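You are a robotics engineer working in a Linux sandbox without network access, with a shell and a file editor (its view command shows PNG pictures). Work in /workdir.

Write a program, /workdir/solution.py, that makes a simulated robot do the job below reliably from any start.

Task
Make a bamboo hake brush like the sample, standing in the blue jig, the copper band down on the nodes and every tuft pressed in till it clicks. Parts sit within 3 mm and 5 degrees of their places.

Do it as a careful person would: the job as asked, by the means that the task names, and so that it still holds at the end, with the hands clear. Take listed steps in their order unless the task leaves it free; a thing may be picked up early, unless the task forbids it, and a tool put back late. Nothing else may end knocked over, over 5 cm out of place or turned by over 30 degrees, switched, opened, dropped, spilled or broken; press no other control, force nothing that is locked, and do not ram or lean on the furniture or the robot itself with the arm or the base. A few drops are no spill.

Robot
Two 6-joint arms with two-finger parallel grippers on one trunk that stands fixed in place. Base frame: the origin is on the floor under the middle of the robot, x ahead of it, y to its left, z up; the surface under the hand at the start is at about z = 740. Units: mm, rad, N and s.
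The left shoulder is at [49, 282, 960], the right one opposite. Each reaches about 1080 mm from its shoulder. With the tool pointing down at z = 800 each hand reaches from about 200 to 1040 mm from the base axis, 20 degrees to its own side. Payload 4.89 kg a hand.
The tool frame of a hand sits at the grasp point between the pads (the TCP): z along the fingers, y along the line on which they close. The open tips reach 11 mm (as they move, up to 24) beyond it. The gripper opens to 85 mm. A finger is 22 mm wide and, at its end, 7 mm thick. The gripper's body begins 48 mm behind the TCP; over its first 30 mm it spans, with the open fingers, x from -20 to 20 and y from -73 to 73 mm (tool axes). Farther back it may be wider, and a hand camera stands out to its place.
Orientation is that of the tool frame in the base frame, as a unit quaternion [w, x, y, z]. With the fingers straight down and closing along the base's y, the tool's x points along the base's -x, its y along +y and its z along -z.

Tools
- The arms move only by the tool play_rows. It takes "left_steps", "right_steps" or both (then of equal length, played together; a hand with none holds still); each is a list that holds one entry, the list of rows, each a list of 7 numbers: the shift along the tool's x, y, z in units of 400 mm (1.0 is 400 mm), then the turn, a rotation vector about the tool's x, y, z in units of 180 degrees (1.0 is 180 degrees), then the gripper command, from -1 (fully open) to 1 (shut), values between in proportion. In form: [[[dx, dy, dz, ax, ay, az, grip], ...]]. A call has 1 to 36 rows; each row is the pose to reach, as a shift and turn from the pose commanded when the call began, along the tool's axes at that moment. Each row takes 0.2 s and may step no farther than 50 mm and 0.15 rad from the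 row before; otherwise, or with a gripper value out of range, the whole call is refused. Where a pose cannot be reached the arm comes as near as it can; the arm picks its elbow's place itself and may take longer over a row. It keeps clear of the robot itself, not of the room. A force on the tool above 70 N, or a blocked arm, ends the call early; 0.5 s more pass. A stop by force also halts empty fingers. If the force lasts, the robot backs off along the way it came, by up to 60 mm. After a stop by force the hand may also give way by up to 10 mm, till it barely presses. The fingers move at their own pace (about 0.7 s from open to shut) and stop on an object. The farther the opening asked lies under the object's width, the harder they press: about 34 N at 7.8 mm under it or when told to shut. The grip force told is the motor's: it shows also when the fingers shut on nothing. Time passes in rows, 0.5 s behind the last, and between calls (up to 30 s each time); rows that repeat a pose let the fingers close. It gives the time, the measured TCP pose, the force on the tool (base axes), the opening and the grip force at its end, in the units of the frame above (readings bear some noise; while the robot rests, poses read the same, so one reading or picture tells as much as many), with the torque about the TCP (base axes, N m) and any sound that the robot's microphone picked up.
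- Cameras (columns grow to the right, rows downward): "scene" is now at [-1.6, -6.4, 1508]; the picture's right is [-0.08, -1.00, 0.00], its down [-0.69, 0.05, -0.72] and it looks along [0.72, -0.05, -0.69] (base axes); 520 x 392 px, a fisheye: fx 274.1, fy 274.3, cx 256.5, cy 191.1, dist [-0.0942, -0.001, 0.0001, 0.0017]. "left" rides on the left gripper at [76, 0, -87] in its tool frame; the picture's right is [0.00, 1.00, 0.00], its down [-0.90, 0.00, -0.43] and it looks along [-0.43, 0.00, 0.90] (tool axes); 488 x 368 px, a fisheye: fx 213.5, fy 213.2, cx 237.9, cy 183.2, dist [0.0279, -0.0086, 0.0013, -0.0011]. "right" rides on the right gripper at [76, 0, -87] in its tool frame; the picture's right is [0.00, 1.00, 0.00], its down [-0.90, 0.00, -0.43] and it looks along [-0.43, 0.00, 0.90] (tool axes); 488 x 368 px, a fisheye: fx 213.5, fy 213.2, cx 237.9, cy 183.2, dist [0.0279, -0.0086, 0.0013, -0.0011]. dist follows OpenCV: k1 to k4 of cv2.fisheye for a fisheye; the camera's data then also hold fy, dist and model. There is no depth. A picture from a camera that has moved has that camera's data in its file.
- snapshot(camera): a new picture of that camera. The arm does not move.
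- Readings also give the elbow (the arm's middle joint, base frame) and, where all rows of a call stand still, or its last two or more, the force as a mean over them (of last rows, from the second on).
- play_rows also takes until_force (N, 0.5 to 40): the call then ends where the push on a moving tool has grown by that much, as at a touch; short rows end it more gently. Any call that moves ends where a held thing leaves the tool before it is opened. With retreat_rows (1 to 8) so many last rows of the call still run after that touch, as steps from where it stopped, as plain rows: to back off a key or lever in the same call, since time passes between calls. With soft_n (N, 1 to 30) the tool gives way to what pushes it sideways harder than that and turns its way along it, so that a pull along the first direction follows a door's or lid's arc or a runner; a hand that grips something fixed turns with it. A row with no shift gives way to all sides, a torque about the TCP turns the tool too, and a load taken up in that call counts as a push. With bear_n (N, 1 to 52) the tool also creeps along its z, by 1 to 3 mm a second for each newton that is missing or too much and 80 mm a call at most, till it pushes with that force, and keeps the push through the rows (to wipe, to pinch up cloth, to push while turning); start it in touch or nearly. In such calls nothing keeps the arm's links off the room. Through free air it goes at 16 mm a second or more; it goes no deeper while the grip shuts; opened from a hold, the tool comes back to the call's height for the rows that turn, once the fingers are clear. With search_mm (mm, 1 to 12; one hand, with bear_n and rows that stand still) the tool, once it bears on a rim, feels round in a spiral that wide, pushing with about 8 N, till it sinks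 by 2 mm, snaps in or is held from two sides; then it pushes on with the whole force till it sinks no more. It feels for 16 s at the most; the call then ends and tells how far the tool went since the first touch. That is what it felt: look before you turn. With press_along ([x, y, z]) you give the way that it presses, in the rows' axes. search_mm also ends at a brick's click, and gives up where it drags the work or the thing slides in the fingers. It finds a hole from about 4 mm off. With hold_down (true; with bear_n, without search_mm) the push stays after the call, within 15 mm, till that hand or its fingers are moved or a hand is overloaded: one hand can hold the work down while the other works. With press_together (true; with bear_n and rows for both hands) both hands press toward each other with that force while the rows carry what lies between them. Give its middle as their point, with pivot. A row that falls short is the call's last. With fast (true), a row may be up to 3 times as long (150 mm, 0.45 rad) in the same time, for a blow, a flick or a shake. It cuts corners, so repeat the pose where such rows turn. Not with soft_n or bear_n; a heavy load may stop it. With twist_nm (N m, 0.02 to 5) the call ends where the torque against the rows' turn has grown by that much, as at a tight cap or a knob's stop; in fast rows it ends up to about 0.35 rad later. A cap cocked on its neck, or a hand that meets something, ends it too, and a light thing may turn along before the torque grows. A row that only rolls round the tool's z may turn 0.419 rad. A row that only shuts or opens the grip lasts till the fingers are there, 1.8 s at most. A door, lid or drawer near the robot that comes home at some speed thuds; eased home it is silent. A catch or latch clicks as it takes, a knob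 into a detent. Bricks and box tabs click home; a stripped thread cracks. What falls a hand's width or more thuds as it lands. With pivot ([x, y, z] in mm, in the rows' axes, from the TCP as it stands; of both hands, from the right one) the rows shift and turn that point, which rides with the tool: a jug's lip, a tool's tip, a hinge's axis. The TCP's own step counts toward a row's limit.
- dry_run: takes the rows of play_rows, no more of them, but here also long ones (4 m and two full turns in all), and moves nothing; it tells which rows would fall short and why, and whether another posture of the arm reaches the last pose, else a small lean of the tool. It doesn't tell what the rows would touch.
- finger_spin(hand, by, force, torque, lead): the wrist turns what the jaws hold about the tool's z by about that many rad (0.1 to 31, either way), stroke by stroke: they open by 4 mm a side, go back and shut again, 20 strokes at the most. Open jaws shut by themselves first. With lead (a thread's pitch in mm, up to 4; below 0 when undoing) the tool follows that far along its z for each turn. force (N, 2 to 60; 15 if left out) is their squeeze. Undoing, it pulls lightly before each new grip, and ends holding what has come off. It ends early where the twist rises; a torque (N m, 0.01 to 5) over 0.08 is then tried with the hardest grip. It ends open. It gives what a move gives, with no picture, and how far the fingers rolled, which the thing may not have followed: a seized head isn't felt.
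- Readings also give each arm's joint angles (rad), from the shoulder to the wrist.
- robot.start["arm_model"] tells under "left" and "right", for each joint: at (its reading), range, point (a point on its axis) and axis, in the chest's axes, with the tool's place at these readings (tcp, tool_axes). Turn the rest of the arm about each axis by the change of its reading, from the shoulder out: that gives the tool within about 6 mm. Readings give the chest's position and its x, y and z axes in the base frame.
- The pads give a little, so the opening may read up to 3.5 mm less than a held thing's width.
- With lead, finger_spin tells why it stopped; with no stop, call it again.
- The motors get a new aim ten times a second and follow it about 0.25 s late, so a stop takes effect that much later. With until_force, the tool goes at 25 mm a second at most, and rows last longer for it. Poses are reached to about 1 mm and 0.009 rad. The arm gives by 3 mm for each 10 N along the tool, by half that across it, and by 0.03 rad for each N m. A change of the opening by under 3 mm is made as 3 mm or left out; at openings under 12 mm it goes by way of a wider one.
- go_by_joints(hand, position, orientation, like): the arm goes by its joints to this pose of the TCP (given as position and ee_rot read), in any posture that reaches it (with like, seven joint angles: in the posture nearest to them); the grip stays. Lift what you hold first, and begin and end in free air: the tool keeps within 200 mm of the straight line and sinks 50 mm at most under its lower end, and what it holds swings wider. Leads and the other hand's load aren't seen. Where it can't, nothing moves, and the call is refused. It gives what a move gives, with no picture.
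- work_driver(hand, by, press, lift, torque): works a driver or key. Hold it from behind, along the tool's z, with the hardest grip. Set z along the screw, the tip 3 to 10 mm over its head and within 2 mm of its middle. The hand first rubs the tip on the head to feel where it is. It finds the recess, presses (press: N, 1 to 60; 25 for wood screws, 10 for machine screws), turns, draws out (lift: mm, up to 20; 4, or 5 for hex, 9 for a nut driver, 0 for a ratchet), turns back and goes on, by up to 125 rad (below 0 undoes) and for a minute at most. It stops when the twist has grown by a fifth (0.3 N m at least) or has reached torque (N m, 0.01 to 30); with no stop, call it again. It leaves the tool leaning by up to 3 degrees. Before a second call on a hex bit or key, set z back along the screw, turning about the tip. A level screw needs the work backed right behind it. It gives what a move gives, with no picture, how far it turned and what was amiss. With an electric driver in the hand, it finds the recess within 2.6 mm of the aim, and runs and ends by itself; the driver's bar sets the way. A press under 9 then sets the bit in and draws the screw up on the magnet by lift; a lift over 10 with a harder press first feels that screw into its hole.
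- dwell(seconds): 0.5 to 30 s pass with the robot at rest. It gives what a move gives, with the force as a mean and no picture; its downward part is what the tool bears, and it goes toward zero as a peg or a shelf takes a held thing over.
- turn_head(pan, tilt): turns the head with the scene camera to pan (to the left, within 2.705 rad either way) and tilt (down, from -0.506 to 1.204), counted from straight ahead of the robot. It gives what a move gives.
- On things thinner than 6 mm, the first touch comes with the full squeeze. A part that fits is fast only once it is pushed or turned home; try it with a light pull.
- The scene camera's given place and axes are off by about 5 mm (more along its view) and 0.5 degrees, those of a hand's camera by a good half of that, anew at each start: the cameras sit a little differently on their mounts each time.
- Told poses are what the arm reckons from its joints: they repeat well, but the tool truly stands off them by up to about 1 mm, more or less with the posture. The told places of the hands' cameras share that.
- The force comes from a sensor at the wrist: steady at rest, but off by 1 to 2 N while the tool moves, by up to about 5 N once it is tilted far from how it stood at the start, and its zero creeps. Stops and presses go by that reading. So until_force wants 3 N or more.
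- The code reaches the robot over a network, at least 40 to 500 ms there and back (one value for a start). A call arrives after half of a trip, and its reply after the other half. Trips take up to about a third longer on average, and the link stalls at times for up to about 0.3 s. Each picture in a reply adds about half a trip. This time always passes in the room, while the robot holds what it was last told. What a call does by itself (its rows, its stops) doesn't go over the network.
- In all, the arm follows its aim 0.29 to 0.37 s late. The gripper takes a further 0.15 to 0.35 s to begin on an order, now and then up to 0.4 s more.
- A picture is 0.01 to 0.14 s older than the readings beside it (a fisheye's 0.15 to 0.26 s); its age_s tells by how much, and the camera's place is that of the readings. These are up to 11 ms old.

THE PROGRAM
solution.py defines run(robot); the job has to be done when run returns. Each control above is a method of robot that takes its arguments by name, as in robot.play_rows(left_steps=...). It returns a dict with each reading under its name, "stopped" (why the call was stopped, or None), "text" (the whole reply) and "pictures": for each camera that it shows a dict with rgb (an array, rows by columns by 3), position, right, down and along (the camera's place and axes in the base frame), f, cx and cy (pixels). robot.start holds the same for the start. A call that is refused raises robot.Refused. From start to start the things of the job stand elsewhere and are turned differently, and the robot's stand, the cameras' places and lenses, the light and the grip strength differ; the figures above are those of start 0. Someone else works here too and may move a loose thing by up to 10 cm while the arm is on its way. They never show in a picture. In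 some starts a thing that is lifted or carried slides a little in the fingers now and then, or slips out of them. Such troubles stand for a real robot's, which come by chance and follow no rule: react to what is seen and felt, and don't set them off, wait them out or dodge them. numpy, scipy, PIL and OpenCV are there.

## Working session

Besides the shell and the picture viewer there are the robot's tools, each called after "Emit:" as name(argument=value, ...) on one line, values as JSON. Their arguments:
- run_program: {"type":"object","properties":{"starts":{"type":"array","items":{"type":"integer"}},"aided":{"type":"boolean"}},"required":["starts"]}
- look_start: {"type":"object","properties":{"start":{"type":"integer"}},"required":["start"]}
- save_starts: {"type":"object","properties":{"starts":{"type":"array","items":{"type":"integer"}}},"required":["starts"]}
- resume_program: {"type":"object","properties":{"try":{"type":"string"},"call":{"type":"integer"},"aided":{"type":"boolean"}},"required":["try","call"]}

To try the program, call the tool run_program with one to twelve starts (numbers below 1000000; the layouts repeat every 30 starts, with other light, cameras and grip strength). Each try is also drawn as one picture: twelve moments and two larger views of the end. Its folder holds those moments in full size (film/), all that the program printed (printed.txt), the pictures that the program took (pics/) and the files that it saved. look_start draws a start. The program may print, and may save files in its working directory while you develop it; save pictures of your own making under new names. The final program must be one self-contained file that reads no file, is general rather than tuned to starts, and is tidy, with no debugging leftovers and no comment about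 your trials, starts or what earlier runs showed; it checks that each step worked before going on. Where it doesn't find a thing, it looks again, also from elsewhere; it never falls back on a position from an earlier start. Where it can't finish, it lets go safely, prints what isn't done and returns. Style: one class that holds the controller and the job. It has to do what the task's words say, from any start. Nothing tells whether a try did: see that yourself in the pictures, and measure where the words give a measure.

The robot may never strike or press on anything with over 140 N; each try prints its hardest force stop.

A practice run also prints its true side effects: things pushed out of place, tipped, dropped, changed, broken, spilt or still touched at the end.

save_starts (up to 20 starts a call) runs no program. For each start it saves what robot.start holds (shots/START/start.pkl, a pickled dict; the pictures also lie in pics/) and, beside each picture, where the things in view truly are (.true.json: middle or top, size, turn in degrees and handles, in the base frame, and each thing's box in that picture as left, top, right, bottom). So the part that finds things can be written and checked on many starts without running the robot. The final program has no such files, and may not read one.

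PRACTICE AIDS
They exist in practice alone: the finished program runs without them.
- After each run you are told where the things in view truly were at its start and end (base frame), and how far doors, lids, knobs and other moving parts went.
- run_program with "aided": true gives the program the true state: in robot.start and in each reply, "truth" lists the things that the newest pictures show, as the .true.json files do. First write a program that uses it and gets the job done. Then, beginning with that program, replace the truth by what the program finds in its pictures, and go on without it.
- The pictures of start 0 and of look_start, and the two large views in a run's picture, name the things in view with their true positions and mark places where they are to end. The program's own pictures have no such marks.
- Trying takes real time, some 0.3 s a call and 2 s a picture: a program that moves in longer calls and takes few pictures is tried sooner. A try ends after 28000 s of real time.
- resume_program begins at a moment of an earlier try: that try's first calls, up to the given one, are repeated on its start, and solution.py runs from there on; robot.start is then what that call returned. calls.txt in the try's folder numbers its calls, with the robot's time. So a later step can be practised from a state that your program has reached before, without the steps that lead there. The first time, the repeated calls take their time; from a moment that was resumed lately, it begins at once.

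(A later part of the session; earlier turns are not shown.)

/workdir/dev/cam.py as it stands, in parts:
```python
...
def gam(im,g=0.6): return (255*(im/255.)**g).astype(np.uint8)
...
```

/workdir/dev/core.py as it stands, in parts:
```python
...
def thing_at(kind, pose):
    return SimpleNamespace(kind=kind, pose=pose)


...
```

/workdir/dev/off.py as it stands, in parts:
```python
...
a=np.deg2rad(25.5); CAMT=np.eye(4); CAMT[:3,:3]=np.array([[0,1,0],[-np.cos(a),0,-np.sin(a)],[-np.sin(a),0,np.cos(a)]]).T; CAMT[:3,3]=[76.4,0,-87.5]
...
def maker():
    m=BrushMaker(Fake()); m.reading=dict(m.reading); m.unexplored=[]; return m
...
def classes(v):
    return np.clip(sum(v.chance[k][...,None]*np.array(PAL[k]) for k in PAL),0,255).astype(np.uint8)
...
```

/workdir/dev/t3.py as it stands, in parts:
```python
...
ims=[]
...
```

```bash
cd /workdir && cut -c1-200 runs/010_start3/printed.txt | head -230
```

```text
  25.6 #12 calibrated left mount [-0.28  1.93 -2.47] [-0.35  0.3   0.23] board [699.99 -14.21 748.9 ] 0.1603626670469413  | est-true [-0.   0.8 -0.1] yaw -90.0 tilt 0
  62.0 #27 calibrated right mount [ 2.62 -2.35 -3.52] [-0.19  0.11  0.13] board [700.19 -15.3  747.8 ] 0.10273890049953716  | est-true [ 0.2 -0.3 -1.2] yaw -90.0 tilt 0
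  71.3 #31 stock False views [1, 5, 6, 7, 11, 12] cpu 10.9
         band [  77.44 -124.75    7.5 ] z[0. 0. 1.] y-156.4  | est-true [ 0.9  0.1 -0.7] yaw -156.0 tilt 0
         bar [156.58 -15.66  14.  ] z[0. 0. 1.] y87.5  | est-true [-0.2  0.3 -1.2] yaw 88.0 tilt 0
         tuft [-84.96 -80.94  24.5 ] z[0. 0. 1.] y90.0  | est-true [ 0.4 -0.4 -0.7] yaw -81.0 tilt 0
         tuft [ -77.85 -330.9    24.5 ] z[0. 0. 1.] y90.0  | est-true [ 0.9 -1.3 -0.7] yaw -63.0 tilt 0
         tuft [ -53.5  -436.16   24.5 ] z[0. 0. 1.] y90.0  | est-true [ 1.5 -0.6 -0.7] yaw 41.0 tilt 0
         tuft [ -65.72 -383.66   24.5 ] z[0. 0. 1.] y90.0  | est-true [ 0.2 -1.1 -0.7] yaw 149.0 tilt 0
         pipe [-39.45 195.36  88.  ] z[0. 0. 1.] y90.0  | est-true [ 0.4 -1.  22.8] yaw -90.0 tilt 0
         pipe [-39. 148.  64.] z[0. 0. 1.] y90.0  | est-true [ 0.9 -0.4 -1.2] yaw -90.0 tilt 0
         pipe [-37.3  240.54  34.5 ] z[ 0.01 -1.    0.  ] y90.7  | est-true [  2.5  -3.8 -30.7] yaw -90.0 tilt 0
         pipe [-40. 293.  64.] z[0. 0. 1.] y90.0  | est-true [-0.3  0.6 -1.2] yaw -90.0 tilt 0
         pipe [-39.26 339.3   88.  ] z[0. 0. 1.] y90.0  | est-true [ 0.3 -1.1 22.8] yaw -90.0 tilt 0
  86.3 #33 stock False views [6, 7, 11, 12, 13] cpu 8.4
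         band [  77.79 -125.01    7.5 ] z[0. 0. 1.] y-155.1  | est-true [ 1.2 -0.2 -0.7] yaw -156.0 tilt 0
         bar [156.58 -15.66  14.  ] z[0. 0. 1.] y88.8  | est-true [-0.2  0.3 -1.2] yaw 88.0 tilt 0
         tuft [ -77.85 -330.9    24.5 ] z[0. 0. 1.] y90.0  | est-true [ 0.9 -1.3 -0.7] yaw -63.0 tilt 0
         tuft [-84.96 -80.94  24.5 ] z[0. 0. 1.] y90.0  | est-true [ 0.4 -0.4 -0.7] yaw -81.0 tilt 0
         tuft [ -53.5  -436.16   24.5 ] z[0. 0. 1.] y90.0  | est-true [ 1.5 -0.6 -0.7] yaw 41.0 tilt 0
         tuft [ -65.72 -383.66   24.5 ] z[0. 0. 1.] y90.0  | est-true [ 0.2 -1.1 -0.7] yaw 149.0 tilt 0
         pipe [-40.32 195.98  88.  ] z[0. 0. 1.] y90.0  | est-true [-0.5 -0.4 22.8] yaw -90.0 tilt 0
         pipe [-35.75 197.45  34.5 ] z[-0.03 -1.    0.  ] y88.1  | est-true [  4.1   1.1 -30.7] yaw -90.0 tilt 0
         pipe [-39. 293.  64.] z[0. 0. 1.] y90.0  | est-true [ 0.7  0.6 -1.2] yaw -90.0 tilt 0
         pipe [-39. 340.  64.] z[0. 0. 1.] y90.0  | est-true [ 0.6 -0.4 -1.2] yaw -90.0 tilt 0
  97.7 #35 stock False views [7, 11, 12, 13, 14] cpu 5.8
         band [  76.79 -126.01    7.5 ] z[0. 0. 1.] y-156.4  | est-true [ 0.2 -1.2 -0.7] yaw -156.0 tilt 0
         bar [155.99 -15.83  14.  ] z[0. 0. 1.] y88.8  | est-true [-0.8  0.1 -1.2] yaw 88.0 tilt 0
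         tuft [ -77.85 -330.9    24.5 ] z[0. 0. 1.] y90.0  | est-true [ 0.9 -1.3 -0.7] yaw -63.0 tilt 0
         tuft [-84.96 -80.94  24.5 ] z[0. 0. 1.] y90.0  | est-true [ 0.4 -0.4 -0.7] yaw -81.0 tilt 0
         tuft [ -53.5  -436.16   24.5 ] z[0. 0. 1.] y90.0  | est-true [ 1.5 -0.6 -0.7] yaw 41.0 tilt 0
         tuft [ -65.72 -383.66   24.5 ] z[0. 0. 1.] y90.0  | est-true [ 0.2 -1.1 -0.7] yaw 149.0 tilt 0
         pipe [-40.78 148.8   88.  ] z[0. 0. 1.] y90.0  | est-true [-0.9  0.4 22.8] yaw -90.0 tilt 0
         pipe [-40. 196.  64.] z[0. 0. 1.] y90.0  | est-true [-0.2 -0.4 -1.2] yaw -90.0 tilt 0
         pipe [-39. 242.  64.] z[0. 0. 1.] y90.0  | est-true [ 0.8 -2.4 -1.2] yaw -90.0 tilt 0
         pipe [-39.   287.24  88.  ] z[0. 0. 1.] y90.0  | est-true [ 0.7 -5.1 22.8] yaw -90.0 tilt 0
         pipe [-40.32 195.98  88.  ] z[0. 0. 1.] y90.0  | est-true [-0.5 -0.4 22.8] yaw -90.0 tilt 0
 106.5 #37 stock True views [11, 12, 13, 14, 15] cpu 6.0
         band [  76.79 -126.01    7.5 ] z[0. 0. 1.] y-156.4  | est-true [ 0.2 -1.2 -0.7] yaw -156.0 tilt 0
         bar [155.99 -15.83  14.  ] z[0. 0. 1.] y88.8  | est-true [-0.8  0.1 -1.2] yaw 88.0 tilt 0
         tuft [ -77.72 -330.48   24.5 ] z[0. 0. 1.] y90.0  | est-true [ 1.1 -0.9 -0.7] yaw -63.0 tilt 0
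         tuft [-84.96 -80.94  24.5 ] z[0. 0. 1.] y90.0  | est-true [ 0.4 -0.4 -0.7] yaw -81.0 tilt 0
         tuft [ -53.5  -436.16   24.5 ] z[0. 0. 1.] y90.0  | est-true [ 1.5 -0.6 -0.7] yaw 41.0 tilt 0
         tuft [ -64.72 -384.66   24.5 ] z[0. 0. 1.] y90.0  | est-true [ 1.2 -2.1 -0.7] yaw 149.0 tilt 0
         tuft [ -41.  -245.    31.5] z[0. 0. 1.] y90.0  | est-true [-0.4 -1.4 -0.7] yaw -90.0 tilt 0
         pipe [-41.78 149.8   88.  ] z[0. 0. 1.] y90.0  | est-true [-1.9  1.4 22.8] yaw -90.0 tilt 0
         pipe [-40. 198.  64.] z[0. 0. 1.] y90.0  | est-true [-0.2  1.6 -1.2] yaw -90.0 tilt 0
         pipe [-39. 242.  64.] z[0. 0. 1.] y90.0  | est-true [ 0.8 -2.4 -1.2] yaw -90.0 tilt 0
         pipe [-39.   288.24  88.  ] z[0. 0. 1.] y90.0  | est-true [ 0.7 -4.1 22.8] yaw -90.0 tilt 0
         pipe [-40.32 195.98  88.  ] z[0. 0. 1.] y90.0  | est-true [-0.5 -0.4 22.8] yaw -90.0 tilt 0
 106.5 #37 CHOOSE bar [155.99 -15.83  14.  ] z[0. 0. 1.] y88.8 right head 89 pitch -0 open 40.0 final cpu 0.0
 117.4 #39   measure [16] moved [ 0.7  -0.41  0.  ] [156.69 -16.25  14.  ] z[0. 0. 1.] y88.2  | est-true [-0.1 -0.3 -1.2] yaw 88.0 tilt 0
 120.0 #41   measure [16, 17] moved [-0.04  0.09  0.  ] [156.66 -16.16  14.  ] z[0. 0. 1.] y88.3  | est-true [-0.1 -0.2 -1.2] yaw 88.0 tilt 0
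 125.3 #43   picked True w 24.0 29.0  | est-true [-0.6 -0.3 -1.1] yaw 88.0 tilt 0
 128.7 #45   held 18 shift [-2.05 -0.28  1.77] turn [ 0.   -0.71  0.  ] w 24.0  | est-true [-0.2  1.4 -3.2] yaw 90.0 tilt 0
 132.6 #46     touch 4 True tool [0.04 0.69 9.23] F [-0.2  0.7  0.1]  | est-true [ 0.2  1.2 -3. ] yaw 90.0 tilt 0
 135.4 #47     touch 7 True tool [ 0.04  1.29 -1.07] F [1.41 3.3  1.1 ]  | est-true [ 0.3  0.8 -2.3] yaw 90.0 tilt 1
 138.8 #49   let go [ 0.09  1.14 26.93] z[-0.   -0.01  1.  ] y89.9  | est-true [ 0.3  0.8 -2.3] yaw 90.0 tilt 0 real 226
 142.1 #51   remeasure 19 bar share 0.87 top [ 0.14 -0.27 42.  ] moved [ 0.05 -1.4   0.  ]  | est-true [ 0.3 -0.6 -1.2] yaw 90.0 tilt 0
 142.1 #51 CHOOSE pipe [-41.78 149.8   88.  ] z[0. 0. 1.] y90.0 left head -90 pitch -0 open 28.8 final cpu 0.2
 151.9 #54   measure [20] moved [ 2.94 -1.4   0.  ] [-38.84 148.4   88.  ] z[0. 0. 1.] y90.0  | est-true [ 0.7  1.1 23.9] yaw -90.0 tilt 0
 154.6 #56   measure [20, 21] moved [-0.06  0.45  0.  ] [-38.9  148.86  88.  ] z[0. 0. 1.] y90.0  | est-true [ 0.7  1.5 23.9] yaw -90.0 tilt 0
 160.9 #58   picked True w 12.8 29.1  | est-true [ 1.   1.5 23.9] yaw -90.0 tilt 1
 164.2 #60   held 22 shift [ 4.96 -0.17  6.55] turn [-0.   -6.76  0.  ] w 13.2  | est-true [  7.  -14.5  13.6] yaw -86.0 tilt 22
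 167.5 #62   held 23 shift [-2.51 -1.65  0.42] turn [-0.   -1.99 -0.  ] w 13.2  | est-true [  5.  -18.5  11.4] yaw -86.0 tilt 29
 169.9 #64   held 24 shift [ 5.16 -0.38  1.1 ] turn [-0.    4.54 -0.  ] w 13.2  | est-true [  5.4 -13.7  10.2] yaw -86.0 tilt 31
 174.1 #65     touch 4 True tool [ 0.44 -0.14 26.24] F [-0.1  0.4  0.2]  | est-true [  4.6 -15.8   8.9] yaw -85.0 tilt 33
 176.5 #66     touch 4 True tool [ 0.15  1.46 24.74] F [-0.1  0.2 -0.1]  | est-true [  5.3 -16.2   7.4] yaw -84.0 tilt 35
 179.2 #67     touch 4 True tool [ 0.74 -1.44 23.64] F [-0.4  0.4  0.3]  | est-true [  4.9 -18.1   6.3] yaw -83.0 tilt 36
 183.9 #68     touch 4 False tool [ 0.34 -0.04 -4.96] F [-0.2 -1.   1.8]  | est-true [ -0.4 -29.8  -3.3] yaw -56.0 tilt 53
 187.4 #70   let go [  0.47 -38.6   72.81] z[-0.   -0.08  1.  ] y89.9  | est-true [ -0.4 -17.8  24.7] yaw 1.0 tilt 90 real 310
 187.4 #70 CHOOSE pipe [-40.32 195.98  88.  ] z[0. 0. 1.] y90.0 left head -90 pitch -0 open 28.8 final cpu 0.2
 190.2 #72   measure [25] moved [1.63 0.06 0.  ] [-38.69 196.04  88.  ] z[0. 0. 1.] y90.0  | est-true [ 0.7  0.7 23.9] yaw -90.0 tilt 0
 192.9 #74   measure [25, 26] moved [-0.18  3.17  0.  ] [-38.87 199.21  88.  ] z[0. 0. 1.] y90.0  | est-true [ 0.6  3.9 23.9] yaw -90.0 tilt 0
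 199.1 #76   picked True w 12.8 29.0  | est-true [ 0.5  3.9 24. ] yaw -90.0 tilt 0
Trouble: the left arm fell short (None).
Trouble: the left arm fell short (None).
Trouble: the left arm fell short (None).
 210.4 #81   held 27 shift [ 0.48 -0.05  6.97] turn [-0.   -5.19  0.  ] w 12.4  | est-true [ 0.2 22.2 -0.2] yaw -107.0 tilt 23
 213.7 #83   held 28 shift [-12.36  -0.4    3.3 ] turn [ 0.   -8.47 -0.  ] w 12.4  | est-true [-0.8 10.2 -2.8] yaw -106.0 tilt 18
 217.3 #85   held 29 shift [-9.33  0.31 -0.2 ] turn [-0.   -7.55 -0.  ] w 12.4  | est-true [-0.2  0.7 -3.5] yaw -106.0 tilt 9
 221.2 #86     touch 3 True tool [ 80.42  39.58 124.6 ] F [-0.4  0.6  0.8]  | est-true [ 0.1  0.8 -2.8] yaw -106.0 tilt 9
 224.6 #88   let go [80.17 34.81 57.28] z[0.   0.13 0.99] y89.9  | est-true [  1.1 -57.2  49.2] yaw -178.0 tilt 89 real 366
 224.6 #88 CHOOSE pipe [80.17 34.81 60.  ] z[0. 0. 1.] y90.0 left head -90 pitch -0 open 28.8 final cpu 0.2
 226.7 #90   measure [30] moved [0. 0. 0.] [80.17 34.81 60.  ] z[0. 0. 1.] y90.0  | est-true [  1.1 -57.2  51.9] yaw -178.0 tilt 89
Trouble: the pipe is not where it was.
 242.9 #95 stock True views [31, 32] cpu 0.7
         band [  77.23 -125.56    7.5 ] z[0. 0. 1.] y-155.1  | est-true [ 0.6 -0.7 -0.7] yaw -156.0 tilt 0
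         tuft [-85.07 -81.31  24.5 ] z[0. 0. 1.] y90.0  | est-true [ 0.3 -0.8 -0.7] yaw -81.0 tilt 0
         tuft [ -40.  -245.    31.5] z[0. 0. 1.] y90.0  | est-true [ 0.6 -1.4 -0.7] yaw -90.0 tilt 0
         tuft [ -77.72 -330.48   24.5 ] z[0. 0. 1.] y90.0  | est-true [ 1.1 -0.9 -0.7] yaw -63.0 tilt 0
         tuft [ -53.5  -436.16   24.5 ] z[0. 0. 1.] y90.0  | est-true [ 1.5 -0.6 -0.7] yaw 41.0 tilt 0
         tuft [ -64.72 -384.66   24.5 ] z[0. 0. 1.] y90.0  | est-true [ 1.2 -2.1 -0.7] yaw 149.0 tilt 0
         pipe [79.53 92.86  6.5 ] z[ 0. -1.  0.] y90.0  | est-true [ 0.6 -0.3 -2.7] yaw -178.0 tilt 89
         pipe [355.57  83.18  -2.5 ] z[-0.07 -1.    0.  ] y86.2  | est-true [ 0.6  2.5 -2.7] yaw -6.0 tilt 89
         pipe [-40. 198.  64.] z[0. 0. 1.] y90.0  | est-true [ -0.2 -46.4  -1.2] yaw -90.0 tilt 0
         pipe [-39. 242.  64.] z[0. 0. 1.] y90.0  | est-true [ 0.8 -2.4 -1.2] yaw -90.0 tilt 0
 242.9 #95 CHOOSE pipe [-40. 198.  64.] z[0. 0. 1.] y90.0 left head -90 pitch -0 open 28.8 final cpu 0.2
 252.6 #98   measure [33] moved [0. 0. 0.] [-40. 198.  64.] z[0. 0. 1.] y90.0  | est-true [ -0.6 -45.3  -0.1] yaw -90.0 tilt 0
Trouble: the pipe is not where it was.
 260.3 #102 stock True views [34, 35] cpu 0.7
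         band [  78.23 -124.56    7.5 ] z[0. 0. 1.] y-157.6  | est-true [1.6 1.5 0.4] yaw -156.0 tilt 0
         tuft [-84.07 -79.31  24.5 ] z[0. 0. 1.] y90.0  | est-true [1.1 2.3 0.4] yaw -81.0 tilt 0
         tuft [ -40.  -245.    31.5] z[0. 0. 1.] y90.0  | est-true [ 0.7 -0.3  0.4] yaw -90.0 tilt 0
         tuft [ -77.72 -330.48   24.5 ] z[0. 0. 1.] y90.0  | est-true [1.2 0.1 0.4] yaw -63.0 tilt 0
         tuft [ -53.5  -436.16   24.5 ] z[0. 0. 1.] y90.0  | est-true [1.7 0.5 0.4] yaw 41.0 tilt 0
         tuft [ -64.72 -384.66   24.5 ] z[0. 0. 1.] y90.0  | est-true [ 1.3 -1.   0.4] yaw 149.0 tilt 0
         pipe [81.53 92.86  6.5 ] z[ 0. -1.  0.] y90.0  | est-true [ 2.3  0.9 -1.6] yaw -178.0 tilt 89
         pipe [-33.12 342.87  34.5 ] z[-0.07 -1.    0.  ] y86.2  | est-true [  5.9   3.6 -29.6] yaw -90.0 tilt 0
         pipe [-39. 244.  64.] z[0. 0. 1.] y90.0  | est-true [ 0.3  0.7 -0.1] yaw -90.0 tilt 0
         pipe [355.57  83.18  -2.5 ] z[-0.07 -1.    0.  ] y86.2  | est-true [ 0.3  4.  -1.6] yaw -6.0 tilt 89
 260.3 #102 CHOOSE pipe [-39. 244.  64.] z[0. 0. 1.] y90.0 left head -90 pitch -0 open 28.8 final cpu 0.2
 266.2 #104   measure [36] moved [-0.59 -0.15  0.  ] [-39.59 243.85  64.  ] z[0. 0. 1.] y90.0  | est-true [-0.3  0.5 -0.1] yaw -90.0 tilt 0
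 268.9 #106   measure [36, 37] moved [ 0.1  -0.18  0.  ] [-39.49 243.68  64.  ] z[0. 0. 1.] y90.0  | est-true [-0.2  0.4 -0.1] yaw -90.0 tilt 0
 274.9 #108   picked True w 12.8 28.4  | est-true [-0.1  0.6  0.1] yaw -90.0 tilt 0
 278.6 #110   held 38 shift [-0.32  0.21  0.17] turn [-0.   -0.34 -0.  ] w 12.8  | est-true [-0.   0.5  0.4] yaw -90.0 tilt 0
 284.4 #111     touch 4 True tool [-0.29 -0.05  0.13] F [-0.6 -0.5  1.9]  | est-true [-0.2 -0.   0. ] yaw -90.0 tilt 0
 287.8 #113   let go [ -0.25 -16.82  78.13] z[-0.  0.  1.] y90.0  | est-true [-0.2 -0.   0. ] yaw -90.0 tilt 0 real 464
 287.8 #113 CHOOSE pipe [81.53 92.86  6.5 ] z[ 0. -1.  0.] y90.0 left head -90 pitch 30 open 23.0 to [120. 105.  60.] z[-0. -0.  1.] y90.0 head -90 pitch -60 cpu 0.1
 291.6 #115   measure [39] moved [-2.02  0.75  0.  ] [79.51 93.61  6.5 ] z[ 0.01 -1.    0.  ] y90.4  | est-true [ 0.2  1.6 -1.6] yaw -178.0 tilt 89
 296.5 #117   measure [39, 40] moved [-0.03 -0.14  0.  ] [79.48 93.48  6.5 ] z[ 0.01 -1.    0.  ] y90.3  | est-true [ 0.2  1.5 -1.6] yaw -178.0 tilt 89
 302.6 #119   picked True w 12.8 28.6  | est-true [ 0.   1.4 -0.6] yaw 175.0 tilt 92
 307.8 #121   held 41 shift [-1.34 -0.32  1.51] turn [ 0.   -4.24 -0.  ] w 12.8  | est-true [-0.  -2.2  0.1] yaw 111.0 tilt 178
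 310.4 #123   held 42 shift [-0.19  0.03 -0.02] turn [ 0.   -0.05  0.  ] w 12.8  | est-true [-0.3 -2.9 -0.1] yaw 111.0 tilt 178
 314.2 #124     touch 3 True tool [120.27 128.97  66.  ] F [-0.9  0.1  0.3]  | est-true [-0.2 -2.8 -0.2] yaw 110.0 tilt 178
 317.6 #126   let go [120.06 105.1   59.92] z[0. 0. 1.] y90.2  | est-true [-0.2 -3.8 -0.2] yaw 110.0 tilt 179 real 520
 317.6 #126 CHOOSE pipe [120.06 105.1   60.  ] z[-0. -0.  1.] y90.0 left head -90 pitch -0 open 28.8 final cpu 0.1
 320.9 #128   measure [43] moved [0. 0. 0.] [120.06 105.1   60.  ] z[-0. -0.  1.] y90.0  | est-true [-0.2 -4.8 -0.1] yaw 110.0 tilt 180
Trouble: the pipe is not where it was.
 333.1 #132 stock True views [44, 45] cpu 0.8
         band [  78.23 -124.56    7.5 ] z[0. 0. 1.] y-156.4  | est-true [1.6 1.5 0.4] yaw -156.0 tilt 0
         tuft [-84.99 -81.61  24.5 ] z[0. 0. 1.] y90.0  | est-true [ 0.2 -0.1  0.4] yaw -81.0 tilt 0
         tuft [ -40.  -245.    31.5] z[0. 0. 1.] y90.0  | est-true [ 0.7 -0.3  0.4] yaw -90.0 tilt 0
         tuft [ -77.72 -330.48   24.5 ] z[0. 0. 1.] y90.0  | est-true [1.2 0.1 0.4] yaw -63.0 tilt 0
         tuft [ -53.5  -436.16   24.5 ] z[0. 0. 1.] y90.0  | est-true [1.7 0.5 0.4] yaw 41.0 tilt 0
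         tuft [ -64.72 -384.66   24.5 ] z[0. 0. 1.] y90.0  | est-true [ 1.3 -1.   0.4] yaw 149.0 tilt 0
         pipe [119.96 110.75  60.  ] z[0. 0. 1.] y90.0  | est-true [-0.4  0.9 -0.1] yaw 110.0 tilt 180
         pipe [-40. 292.  64.] z[0. 0. 1.] y90.0  | est-true [-0.8  0.7 -0.1] yaw -90.0 tilt 0
         pipe [355.57  81.18  -2.5 ] z[-0.07 -1.    0.  ] y86.2  | est-true [ 0.3  2.  -1.6] yaw -6.0 tilt 89
 333.1 #132 CHOOSE pipe [119.96 110.75  60.  ] z[0. 0. 1.] y90.0 left head -90 pitch -0 open 28.8 final cpu 0.1
 339.0 #134   measure [46] moved [-0.45 -0.51  0.  ] [119.51 110.23  60.  ] z[0. 0. 1.] y90.0  | est-true [-0.8  0.4 -0.1] yaw 110.0 tilt 180
 341.7 #136   measure [46, 47] moved [ 0.59 -0.03  0.  ] [120.1 110.2  60. ] z[0. 0. 1.] y90.0  | est-true [-0.2  0.3 -0.1] yaw 110.0 tilt 180
 347.9 #138   picked True w 12.8 28.8  | est-true [-0.6  0.3 -0. ] yaw 110.0 tilt 180
 351.3 #140   held 48 shift [ 1.16  0.23 -1.83] turn [-0.   -2.44  0.  ] w 12.8  | est-true [0.2 2.1 2.5] yaw 110.0 tilt 180
 353.9 #142   held 49 shift [ 0.54  0.09 -0.08] turn [0.   0.39 0.  ] w 12.8  | est-true [0.2 2.2 1.9] yaw 110.0 tilt 178
 357.6 #143     touch 4 True tool [-0.34 -0.44 26.34] F [-0.4  0.   1.3]  | est-true [0.5 1.9 2.2] yaw 110.0 tilt 178
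 361.5 #144     touch 4 True tool [0.37 1.96 2.24] F [-0.5  0.2  0.8]  | est-true [0.1 2.8 2.2] yaw 110.0 tilt 178
 365.0 #146   let go [ 0.1   1.99 80.27] z[-0.   -0.01  1.  ] y90.2  | est-true [0.1 1.8 2.2] yaw 110.0 tilt 179 real 591
 365.0 #146 CHOOSE pipe [-40. 292.  64.] z[0. 0. 1.] y90.0 left head -90 pitch -0 open 28.8 final cpu 0.1
 367.6 #148   measure [50] moved [ 0.75 -0.15  0.  ] [-39.25 291.85  64.  ] z[0. 0. 1.] y90.0  | est-true [-0.1  0.5 -0.1] yaw -90.0 tilt 0
 370.4 #150   measure [50, 51] moved [-0.03 -0.14  0.  ] [-39.28 291.71  64.  ] z[0. 0. 1.] y90.0  | est-true [-0.1  0.4 -0.1] yaw -90.0 tilt 0
 376.5 #152   picked True w 12.8 29.3  | est-true [0.3 0.5 0. ] yaw -90.0 tilt 0
 380.2 #154   held 52 shift [ 2.64 -0.23 -4.01] turn [-0.   -1.28  0.  ] w 12.8  | est-true [-0.3  2.5  4.6] yaw -90.0 tilt 0
 383.4 #156   held 53 shift [-0.33  0.32 -0.26] turn [0.   0.03 0.  ] w 12.8  | est-true [-0.   3.   4.5] yaw -90.0 tilt 1
 386.6 #157     touch 4 True tool [-0.75  0.31 27.23] F [-0.1  0.4  1. ]  | est-true [0.3 2.5 5.1] yaw -90.0 tilt 1
 390.2 #158     touch 4 True tool [0.55 1.2  4.83] F [-0.9  0.6  1.5]  | est-true [0.6 2.4 4.7] yaw -90.0 tilt 1
 392.0 #159     touch 7 True tool [0.55 1.1  4.83] F [-0.5  0.7  1.4]  | est-true [0.7 2.3 4.7] yaw -90.0 tilt 1
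 396.4 #160     touch 4 True tool [-0.55 -1.09  4.63] F [-0.2  0.8  1.3]  | est-true [0.5 2.1 4.5] yaw -90.0 tilt 2
 398.2 #161     touch 7 True tool [ 0.15 -1.3   4.73] F [-0.1  0.4  1.2]  | est-true [0.  2.  4.6] yaw -90.0 tilt 2
 402.5 #162     touch 4 True tool [1.45 0.2  4.73] F [-0.6 -0.4  0.7]  | est-true [0.2 2.4 4.6] yaw -90.0 tilt 2
 404.4 #163     touch 7 True tool [1.45 0.1  4.73] F [-0.2 -0.2  1.1]  | est-true [0.3 2.4 4.6] yaw -90.0 tilt 2
 408.8 #164     touch 4 True tool [-1.25 -0.09  4.63] F [0.7 0.7 1.1]  | est-true [-0.2  2.2  4.5] yaw -90.0 tilt 2
 410.7 #165     touch 7 True tool [-1.15  0.01  4.63] F [0.5 0.1 1.9]  | est-true [-0.1  2.3  4.5] yaw -90.0 tilt 2
 415.2 #166     touch 4 True tool [-0.44  2.11  4.63] F [-0.4  0.   1.3]  | est-true [0.4 2.4 4.5] yaw -90.0 tilt 1
 417.1 #167     touch 7 True tool [-0.04  2.61  4.63] F [-0.1  0.   0.9]  | est-true [0.8 2.6 4.5] yaw -90.0 tilt 1
 421.6 #168     touch 4 True tool [-0.96 -2.79  8.43] F [0.2 1.5 0.1]  | est-true [-0.   1.6  4.3] yaw -91.0 tilt 3
 423.6 #169     touch 7 True tool [-0.16 -2.39  6.23] F [-0.7  0.8  0.3]  | est-true [0.7 0.9 4.1] yaw -91.0 tilt 3
 426.7 #170     touch 4 True tool [ 0.95  0.7  27.13] F [-0.8  0.2  0.6]  | est-true [-0.2  1.7  4. ] yaw -91.0 tilt 2
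 430.1 #171     touch 4 True tool [-1.25 -1.49  8.93] F [-0.6  0.3  0.3]  | est-true [-0.2  0.9  3.8] yaw -91.0 tilt 3
 432.2 #172     touch 7 True tool [-1.25 -1.19  5.73] F [0.6 0.1 0. ]  | est-true [-0.2  1.2  4.6] yaw -91.0 tilt 3
 435.1 #173     touch 4 True tool [-1.85  0.81 27.23] F [-0.5 -0.5  0.8]  | est-true [0.2 1.7 4.1] yaw -91.0 tilt 2
 438.7 #174     touch 4 True tool [ 1.25 -0.9   6.03] F [-1.   0.1  0.3]  | est-true [0.3 1.1 4.9] yaw -91.0 tilt 2
 440.7 #175     touch 7 True tool [ 1.25 -1.1   4.73] F [-0.4  0.   0.5]  | est-true [0.3 1.  4.6] yaw -91.0 tilt 3
 445.3 #176     touch 4 True tool [0.56 4.1  4.53] F [-0.8 -0.6  1.7]  | est-true [0.6 3.3 4.4] yaw -92.0 tilt 0
 447.1 #177     touch 7 True tool [0.66 4.   4.53] F [-0.4 -0.3  1.6]  | est-true [0.7 3.3 4.4] yaw -92.0 tilt 0
Trouble: the pipe does not go in.
 451.3 #179   held 54 shift [-3.92  0.23  5.33] turn [ 0.   -0.53  0.  ] w 12.8  | est-true [ 0.1 -0.7 -1.4] yaw -92.0 tilt 0
 454.6 #180     touch 3 True tool [ 79.21  70.39 114.5 ] F [-0.5 -0.5  0.7]  | est-true [ 0.4  0.2 -1. ] yaw -92.0 tilt 0
 458.0 #182   let go [79.61 70.2  59.12] z[-0.    0.01  1.  ] y90.0  | est-true [ 0.4  0.2 -1. ] yaw -92.0 tilt 0 real 822
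 458.0 #182 CHOOSE pipe [79.61 70.2  60.  ] z[-0.  0.  1.] y90.0 left head -90 pitch -0 open 28.8 final cpu 0.1
 460.2 #184   measure [55] moved [-0.58  1.    0.  ] [79.03 71.2  60.  ] z[-0.  0.  1.] y90.0  | est-true [-0.2  1.2 -0.1] yaw -92.0 tilt 0
 462.9 #186   measure [55, 56] moved [ 0.2  -0.41  0.  ] [79.23 70.79 60.  ] z[-0.  0.  1.] y90.0  | est-true [ 0.   0.8 -0.1] yaw -92.0 tilt 0
 469.2 #188   picked True w 12.8 28.3  | est-true [0.3 1.  0. ] yaw -92.0 tilt 0
 472.2 #190   held 57 shift [-0.48 -0.09 -0.32] turn [-0.   -0.18 -0.  ] w 12.8  | est-true [-0.   0.7  0.4] yaw -92.0 tilt 0
 476.4 #191     touch 4 True tool [-0.23 -0.2  21.91] F [-0.7  0.1  0.5]  | est-true [-0.2 -0.1 -0.2] yaw -92.0 tilt 0
 480.3 #192     touch 7 True tool [ 0.37 -0.2   0.31] F [-0.3  0.2  1.4]  | est-true [0.4 0.9 0.2] yaw -92.0 tilt 0
 483.7 #194   let go [ 0.44 16.06 78.31] z[-0. -0.  1.] y90.0  | est-true [0.4 0.9 0.2] yaw -92.0 tilt 0 real 868
Trouble: no room to take a pipe.
 493.1 #198 stock True views [58, 59] cpu 0.7
         band [  76.99 -125.82    7.5 ] z[0. 0. 1.] y-156.4  | est-true [0.3 0.2 0.4] yaw -156.0 tilt 0
         tuft [-84.89 -81.02  24.5 ] z[0. 0. 1.] y90.0  | est-true [0.3 0.5 0.4] yaw -81.0 tilt 0
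         tuft [ -76.72 -328.48   24.5 ] z[0. 0. 1.] y90.0  | est-true [2.2 2.1 0.4] yaw -63.0 tilt 0
         tuft [ -39.  -243.    31.5] z[0. 0. 1.] y90.0  | est-true [1.7 1.7 0.4] yaw -90.0 tilt 0
         tuft [ -53.5  -436.16   24.5 ] z[0. 0. 1.] y90.0  | est-true [1.7 0.5 0.4] yaw 41.0 tilt 0
         tuft [ -64.72 -384.66   24.5 ] z[0. 0. 1.] y90.0  | est-true [ 1.3 -1.   0.4] yaw 149.0 tilt 0
         pipe [-40. 343.  64.] z[0. 0. 1.] y90.0  | est-true [-1.   3.7 -0.1] yaw -90.0 tilt 0
 493.1 #198 CHOOSE pipe [-40. 343.  64.] z[0. 0. 1.] y90.0 left head -90 pitch -0 open 28.8 final cpu 0.0
 501.1 #200   measure [60] moved [ 0.62 -3.    0.  ] [-39.38 340.    64.  ] z[0. 0. 1.] y90.0  | est-true [-0.3  0.7 -0.1] yaw -90.0 tilt 0
 503.8 #202   measure [60, 61] moved [ 0.1 -0.1  0. ] [-39.28 339.9   64.  ] z[0. 0. 1.] y90.0  | est-true [-0.2  0.6 -0.1] yaw -90.0 tilt 0
 509.9 #204   picked True w 12.8 28.9  | est-true [-0.3  0.4  0. ] yaw -90.0 tilt 0
 513.9 #206   held 62 shift [ 1.74 -0.05 -3.99] turn [-0.   -0.74 -0.  ] w 12.8  | est-true [-0.3  1.6  3.7] yaw -90.0 tilt 0
 519.1 #207     touch 4 True tool [0.49 0.01 4.29] F [-0.2  0.2  1. ]  | est-true [0.5 1.7 4.2] yaw -90.0 tilt 0
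 520.9 #208     touch 7 True tool [ 0.69 -0.09  4.19] F [-0.6  0.5  2.1]  | est-true [0.7 1.6 4.1] yaw -90.0 tilt 0
 525.5 #209     touch 4 True tool [-0.81  1.51  4.39] F [-0.2 -0.2  1.7]  | est-true [0.2 2.2 4.3] yaw -90.0 tilt 0
 527.3 #210     touch 7 True tool [-0.61  1.31  4.39] F [-0.1  0.3  1.4]  | est-true [0.5 2.  4.3] yaw -90.0 tilt 0
 531.8 #211     touch 4 True tool [ 0.09 -0.99  4.19] F [-0.5  0.2  0.5]  | est-true [0.1 1.7 4.1] yaw -90.0 tilt 0
 533.6 #212     touch 7 True tool [ 0.19 -0.99  4.19] F [-0.4  0.2  1.5]  | est-true [0.3 1.7 4.1] yaw -90.0 tilt 0
 538.0 #213     touch 4 True tool [ 1.19 -0.49  4.09] F [-0.9 -0.2  1.6]  | est-true [0.2 2.2 4. ] yaw -90.0 tilt 0
 539.8 #214     touch 7 True tool [ 1.19 -0.29  4.09] F [-0.8  0.   1.4]  | est-true [0.2 1.4 4. ] yaw -90.0 tilt 0
 544.3 #215     touch 4 True tool [-0.71  0.51  3.99] F [-0.6 -0.1  0.7]  | est-true [0.4 2.2 3.9] yaw -90.0 tilt 0
 546.2 #216     touch 7 True tool [-0.91  0.01  3.99] F [-0.4  0.6  1.6]  | est-true [0.2 1.9 3.9] yaw -90.0 tilt 0
 549.3 #217     touch 4 True tool [-0.01  2.11 26.79] F [-0.9 -0.6  0.8]  | est-true [0.1 1.7 4.7] yaw -90.0 tilt 0
 551.6 #218     touch 4 True tool [-0.62 -1.49 26.49] F [-0.2  0.6  0.4]  | est-true [0.7 1.5 4.4] yaw -90.0 tilt 0
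 553.8 #219     touch 4 True tool [ 1.09  0.61 26.49] F [-1.2 -1.   1.1]  | est-true [0.4 1.5 4.4] yaw -90.0 tilt 0
 557.4 #220     touch 4 True tool [-0.61 -0.99  4.19] F [-0.1  0.   1.2]  | est-true [0.7 2.  4.1] yaw -90.0 tilt 0
 559.2 #221     touch 7 True tool [-0.61 -1.29  4.19] F [-0.4  0.6  1.2]  | est-true [0.7 1.7 4.1] yaw -90.0 tilt 0
 562.3 #222     touch 4 True tool [-1.51  0.92 26.09] F [-0.2 -0.1  0.8]  | est-true [-0.2  1.9  4. ] yaw -90.0 tilt 0
 566.0 #223     touch 4 True tool [ 0.39 -0.79  4.19] F [-0.1  0.3  1.2]  | est-true [-0.3  2.2  4.1] yaw -90.0 tilt 0
 567.9 #224     touch 7 True tool [ 1.19 -1.09  4.09] F [-0.8 -0.3  1. ]  | est-true [0.4 1.9 4. ] yaw -90.0 tilt 0
 571.0 #225     touch 4 True tool [ 0.1   4.31 27.19] F [-0.2 -1.4  1.4]  | est-true [0.4 2.8 4.1] yaw -90.0 tilt 1
Trouble: the pipe does not go in.
 575.8 #227   held 63 shift [-4.44  0.7   3.58] turn [ 0.   -3.69 -0.  ] w 12.8  | est-true [-0.7 -2.1  0.3] yaw -135.0 tilt 0
 578.3 #229   held 64 shift [-0.45 -0.24  5.91] turn [ 0.    4.67 -0.  ] w 12.8  | est-true [-1.6 -2.1 -5.4] yaw -135.0 tilt 4
 581.6 #231   held 65 shift [ 1.06 -0.02 -2.48] turn [-0.   -0.39 -0.  ] w 12.8  | est-true [-1.2 -1.3 -2.6] yaw -135.0 tilt 0
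 586.1 #232     touch 3 True tool [ 60.31 106.54 114.3 ] F [-0.6 -0.3  0.9]  | est-true [-0.9 -1.1 -2.9] yaw -135.0 tilt 0
 589.4 #234   let go [ 59.43 104.94  57.18] z[0. 0. 1.] y45.1  | est-true [-0.9 -1.1 -2.9] yaw -135.0 tilt 0 real 1102
 589.4 #234 CHOOSE pipe [ 59.43 104.94  60.  ] z[0. 0. 1.] y45.0 left head -90 pitch -0 open 28.8 final cpu 0.0
 593.7 #236   measure [66] moved [0.67 2.08 0.  ] [ 60.09 107.02  60.  ] z[0. 0. 1.] y45.0  | est-true [-0.2  1.  -0.1] yaw -135.0 tilt 0
 596.5 #238   measure [66, 67] moved [ 0.08 -0.46  0.  ] [ 60.17 106.55  60.  ] z[0. 0. 1.] y45.0  | est-true [-0.1  0.5 -0.1] yaw -135.0 tilt 0
 602.6 #240   picked True w 12.8 28.8  | est-true [0.3 0.6 0.1] yaw -135.0 tilt 0
```

View /workdir/runs/010_start3/film.png

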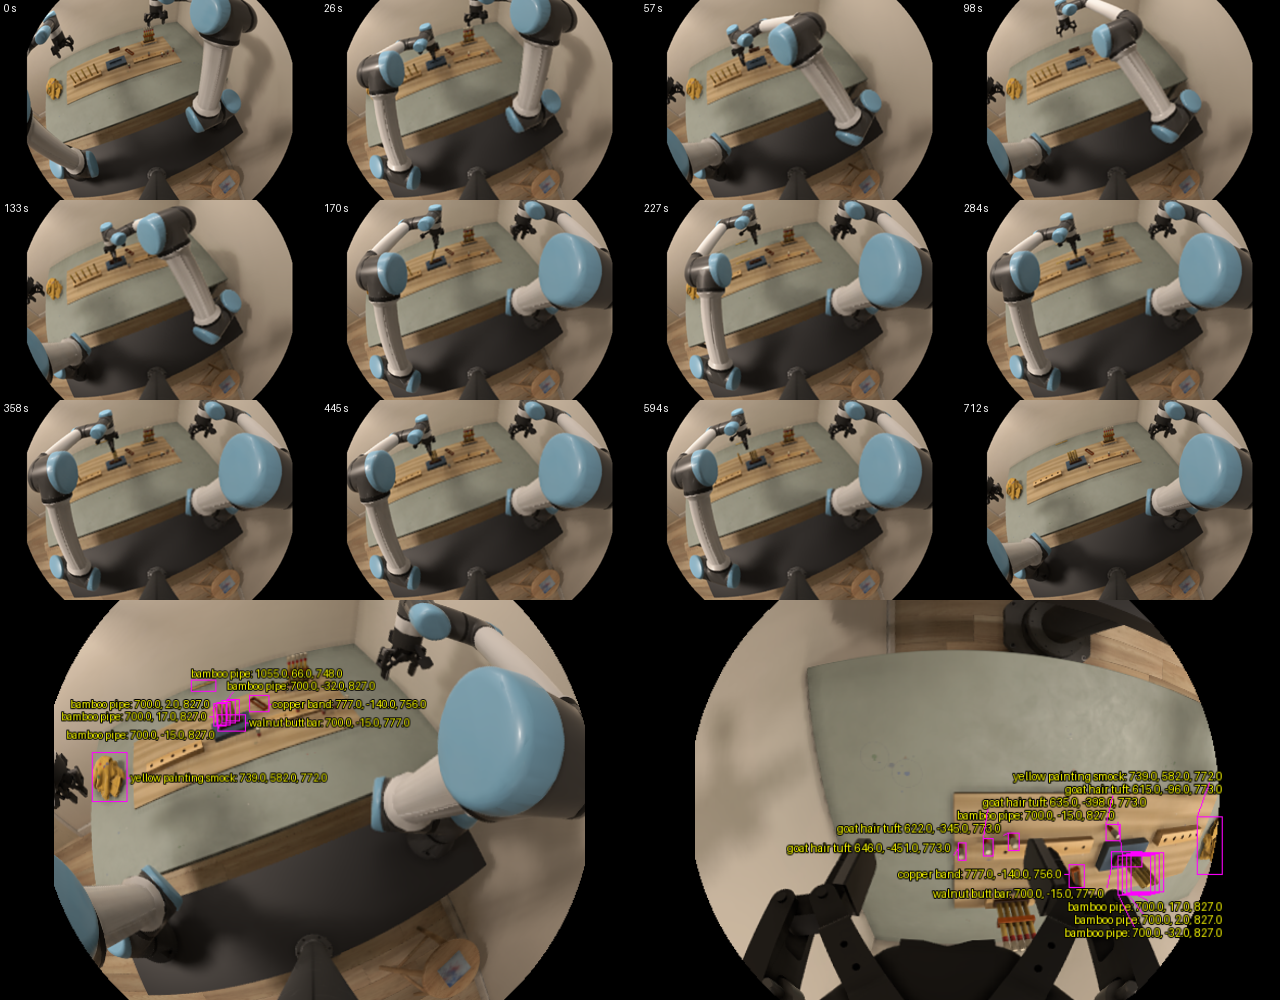

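```bash
cd /workdir && cat dev/mont.py dev/t3.py dev/fitcol.py dev/col.py; ls runs/010_start3 runs/010_start3/pics | head -30; cat >> dev/off.py <<'EOF'
import glob
KIND={'walnut butt bar':'bar','bamboo pipe':'pipe','copper band':'band','goat hair tuft':'tuft'}
class Log:
    def __init__(s,run):
        s.dir=glob.glob('runs/%03d_*'%run)[0]; d=pickle.load(open(s.dir+'/log.pkl','rb')); s.__dict__.update(d)
        s.m=maker(); s.m.board=dict(s.board); s.m.mount=dict(s.mount); s.cache={}
    def view(s,i,state=True):
        m,e=s.m,s.views[i]; m.hand=e['hand']; m.reading=dict(m.reading,**e['reading'])
        if i not in s.cache: s.cache[i]=view(m,e['hand'],e['shot'],reading=e['reading']); s.cache[i].id=i
        if state:
            m.loose=[thing_at(*t) for t in e['loose']]; m.built=[thing_at(*t) for t in e['built']]; m.held=e['held'] and SimpleNamespace(**e['held'])
        return s.cache[i]
EOF
cat > dev/t6.py <<'EOF'
from off import *
L=Log(int(sys.argv[1])); ims=[]
for i in map(int,sys.argv[2:]):
    v=L.view(i); ims+=[gam(v.lens['rgb'],.8),classes(v)]
cv2.imwrite('v/a.png',np.vstack([np.hstack(ims[k:k+4]) for k in range(0,len(ims),4)])[...,::-1])
EOF
python3 dev/t6.py 10 1 5 6 7 11 12
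```

```text
import sys
from PIL import Image, ImageDraw
def mont(files,out,cols=3,scale=1.0,crop=None):
    ims=[]
    for f in files:
        im=Image.open(f).convert('RGB') if isinstance(f,str) else Image.fromarray(f)
        if crop: im=im.crop(crop)
        im=im.resize((int(im.width*scale),int(im.height*scale)),Image.BICUBIC)
        if isinstance(f,str): ImageDraw.Draw(im).text((3,3),f.split('/')[-1],fill=(255,255,0))
        ims.append(im)
    w=max(i.width for i in ims);h=max(i.height for i in ims)
    W=Image.new('RGB',(w*cols,h*((len(ims)+cols-1)//cols)))
    for k,im in enumerate(ims): W.paste(im,((k%cols)*w,(k//cols)*h))
    W.save(out)
if __name__=='__main__':
    mont(sys.argv[4:],sys.argv[1],int(sys.argv[2]),float(sys.argv[3]))
from off import *
m=start0()
def T(k,p,yaw=0,R=None): return thing_at(k,nudged(np.eye(4) if R is None else R,p,(0,0,yaw*DEG)))
L=[T('pipe',(-40,148+48*k,64)) for k in range(5)]+[T('bar',(144.3,-83.6,14),-153-90),T('band',(64.4,-176.9,7.5),-138.8-90)]+[T('tuft',(x,y,24.5)) for x,y in((-80,-333),(-123,-22),(-127,-59),(-62.6,-404))]+[T('tuft',(-43.6,-394.5,6.8),-2,frame(turn=(np.pi/2,0,0)))]
S={}
def collect(v,solids):
    h,w=v.light.shape; px=np.mgrid[:w,:h].reshape(2,-1).T; eye=m.eye(v)
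    sol=solids+m.fingers_in(v)
    idx=m.trace(sol,eye[:3,3],m.rays(v,eye,px))[1]; names=sorted({s.face for s in sol}); f=np.array([names.index(s.face) for s in sol]+[-1])[idx]; f[~m.in_picture(v,px)]=-1
    f=f.reshape(w,h).T; logs=np.log(v.image+2); tone=np.dstack([-np.diff(logs),np.log(v.image.mean(-1)+2)])-m.wood[v.hand]
    for k,n in enumerate(names):
        M=cv2.erode(np.uint8(f==k),np.ones((3,3)) if n not in('wood','table') else np.ones((7,7)))>0
        if n=='hand': M&=tone[...,2]<-.7
        if n=='table': M[200:]=False; M[:,:90]=False; M[:,400:]=False
        x=tone[M]; S.setdefault(n,[]).append(x[np.random.permutation(len(x))[:1500]])
import glob
for f in sorted(glob.glob('runs/00[45]_start0/pics/*t.png')):
    if '/005' in f and int(f.split('/')[-1][:3])>50: continue
    v=view(m,f.split('_')[-1][:-4],loadpic(f)); collect(v,m.fixtures()+m.solids_of(L))
S={k:np.vstack(v) for k,v in S.items()}
ims=[]
for k,x in S.items():
    print(k,len(x),'pct5',np.percentile(x,5,0),'50',np.median(x,0),'95',np.percentile(x,95,0))
    for (i,ri),(j,rj) in (((0,(-.6,1.3)),(1,(-.8,1.2))),((0,(-.6,1.3)),(2,(-3,.8))),((1,(-.8,1.2)),(2,(-3,.8)))):
        Hh=np.histogram2d(x[:,j],x[:,i],(100,100),(rj,ri))[0][::-1]; im=cv2.applyColorMap(np.uint8(255*np.log1p(Hh)/np.log1p(Hh.max())),cv2.COLORMAP_INFERNO)[...,::-1]
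        im=cv2.resize(im,None,fx=2,fy=2,interpolation=0).copy()
        cv2.line(im,(int(-ri[0]/(ri[1]-ri[0])*200),0),(int(-ri[0]/(ri[1]-ri[0])*200),200),(0,90,0)); y=int(rj[1]/(rj[1]-rj[0])*200); cv2.line(im,(0,y),(200,y),(0,90,0))
        cv2.putText(im,k+' '+'abv'[i]+'abv'[j],(90,190),0,.5,(255,255,255)); ims.append(im)
mont(ims,'v/a.png',9)
from fitcol import table
S['hair']=np.vstack([S['hair'],S['tip']]); S['table']=S['table'][S['table'][:,1]<-.1]
print(table({k:S[k] for k in PAL},{'walnut':2,'copper':2}))
import numpy as np
def fit(x,infl=(0.02,0.035,0.12),K=1,seed=0):
    rng=np.random.default_rng(seed); x=x[rng.permutation(len(x))[:20000]]; x=x+rng.normal(size=x.shape)*infl
    order=np.argsort(x[:,2]-x[:,1]); mus=[x[c].mean(0) for c in np.array_split(order,K)]; Cs=[np.cov(x.T)]*K; pis=np.ones(K)/K; nu=6
    for it in range(40):
        d=np.array([np.einsum('ni,ij,nj->n',x-m,np.linalg.inv(C),x-m) for m,C in zip(mus,Cs)])
        r=np.array([p*(1+dd/nu)**(-(nu+3)/2)/np.sqrt(np.linalg.det(C)) for p,dd,C in zip(pis,d,Cs)]); r/=r.sum(0)
        w=r*(nu+3)/(nu+d); mus=[ww@x/ww.sum() for ww in w]; Cs=[(ww[:,None]*(x-m)).T@(x-m)/rr.sum() for ww,m,rr in zip(w,mus,r)]; pis=r.mean(1)
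    return list(zip(pis,mus,Cs))
def table(S,Ks={},**kw):
    out=[]
    for k,x in S.items():
        for p,m,C in fit(x,K=Ks.get(k,1),**kw):
            s=np.sqrt(np.diag(C)); c=C/np.outer(s,s); f=lambda v,n=2:'('+', '.join(f'{round(float(u),n)+0:.{n}f}' for u in v)+')'
            out.append(f"    ('{k}', {f(m)}, {f(s,3)}, {f([c[0,1],c[0,2],c[1,2]])}),")
    return '\n'.join(out)
import sys,pickle,json; sys.path.insert(0,'dev')
from cam import *
np.set_printoptions(suppress=True,precision=2,linewidth=200)
def things(s):
    T={}
    for c in ['scene','left','right']:
        for t in json.load(open(f'shots/{s}/pics/000_{c}.true.json'))['things']: T[(t['name'],tuple(t['centre']))]=t
    return list(T.values())
if __name__=='__main__':
  for s in range(30):
    d=pickle.load(open(f'shots/{s}/start.pkl','rb')); T=things(s)
    B=[t for t in T if 'sample' in t['name']][0]['centre']; J=np.array([B[0]-120,B[1]+305,749])
    for h in ('left','right'):
        c=d['pictures'][h]; im=c['rgb'].astype(float)
        def col(P):
            uv=np.round(project(c,J+np.array(P,float))).astype(int); uv=uv[(uv[:,0]>0)&(uv[:,0]<488)&(uv[:,1]>0)&(uv[:,1]<368)]
            return np.median(im[uv[:,1],uv[:,0]],0)
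        sg=1 if h=='left' else -1
        w=col([[x,sg*y,0] for x in range(-150,60,10) for y in range(100,400,10)])
        j=col([[x,y,26] for x in (-28,28) for y in range(-60,60,5)])
        t=col([[x,sg*y,-9] for x in range(-280,-200,10) for y in range(100,400,10)])
        g=im.mean(-1); m=cv2.GaussianBlur(g,(0,0),2)
        f=lambda v:np.array([np.log(v.mean()/w.mean()),np.log(v[0]/v[1]/(w[0]/w[1])),np.log(v[1]/v[2]/(w[1]/w[2]))])
        print(s,h[0],'wood',w,'jig',j,f(j),'table',f(t),'noise %.1f'%(1.48*np.median(abs(g-m)[60:120,150:330])),'sharp %.0f'%np.percentile(np.hypot(*np.gradient(g/w.mean()*100))[200:300],99.5))
runs/010_start3:
calls.txt
film
film.png
log.pkl
pics
printed.txt
solution.py

runs/010_start3/pics:
000_left.json
000_left.png
000_right.json
000_right.png
000_scene.json
000_scene.png
002_left.json
002_left.png
005_left.json
005_left.png
007_left.json
007_left.png
010_left.json
010_left.png
012_left.json
012_left.png
019_left.json
019_left.png
021_left.json
021_left.png
```

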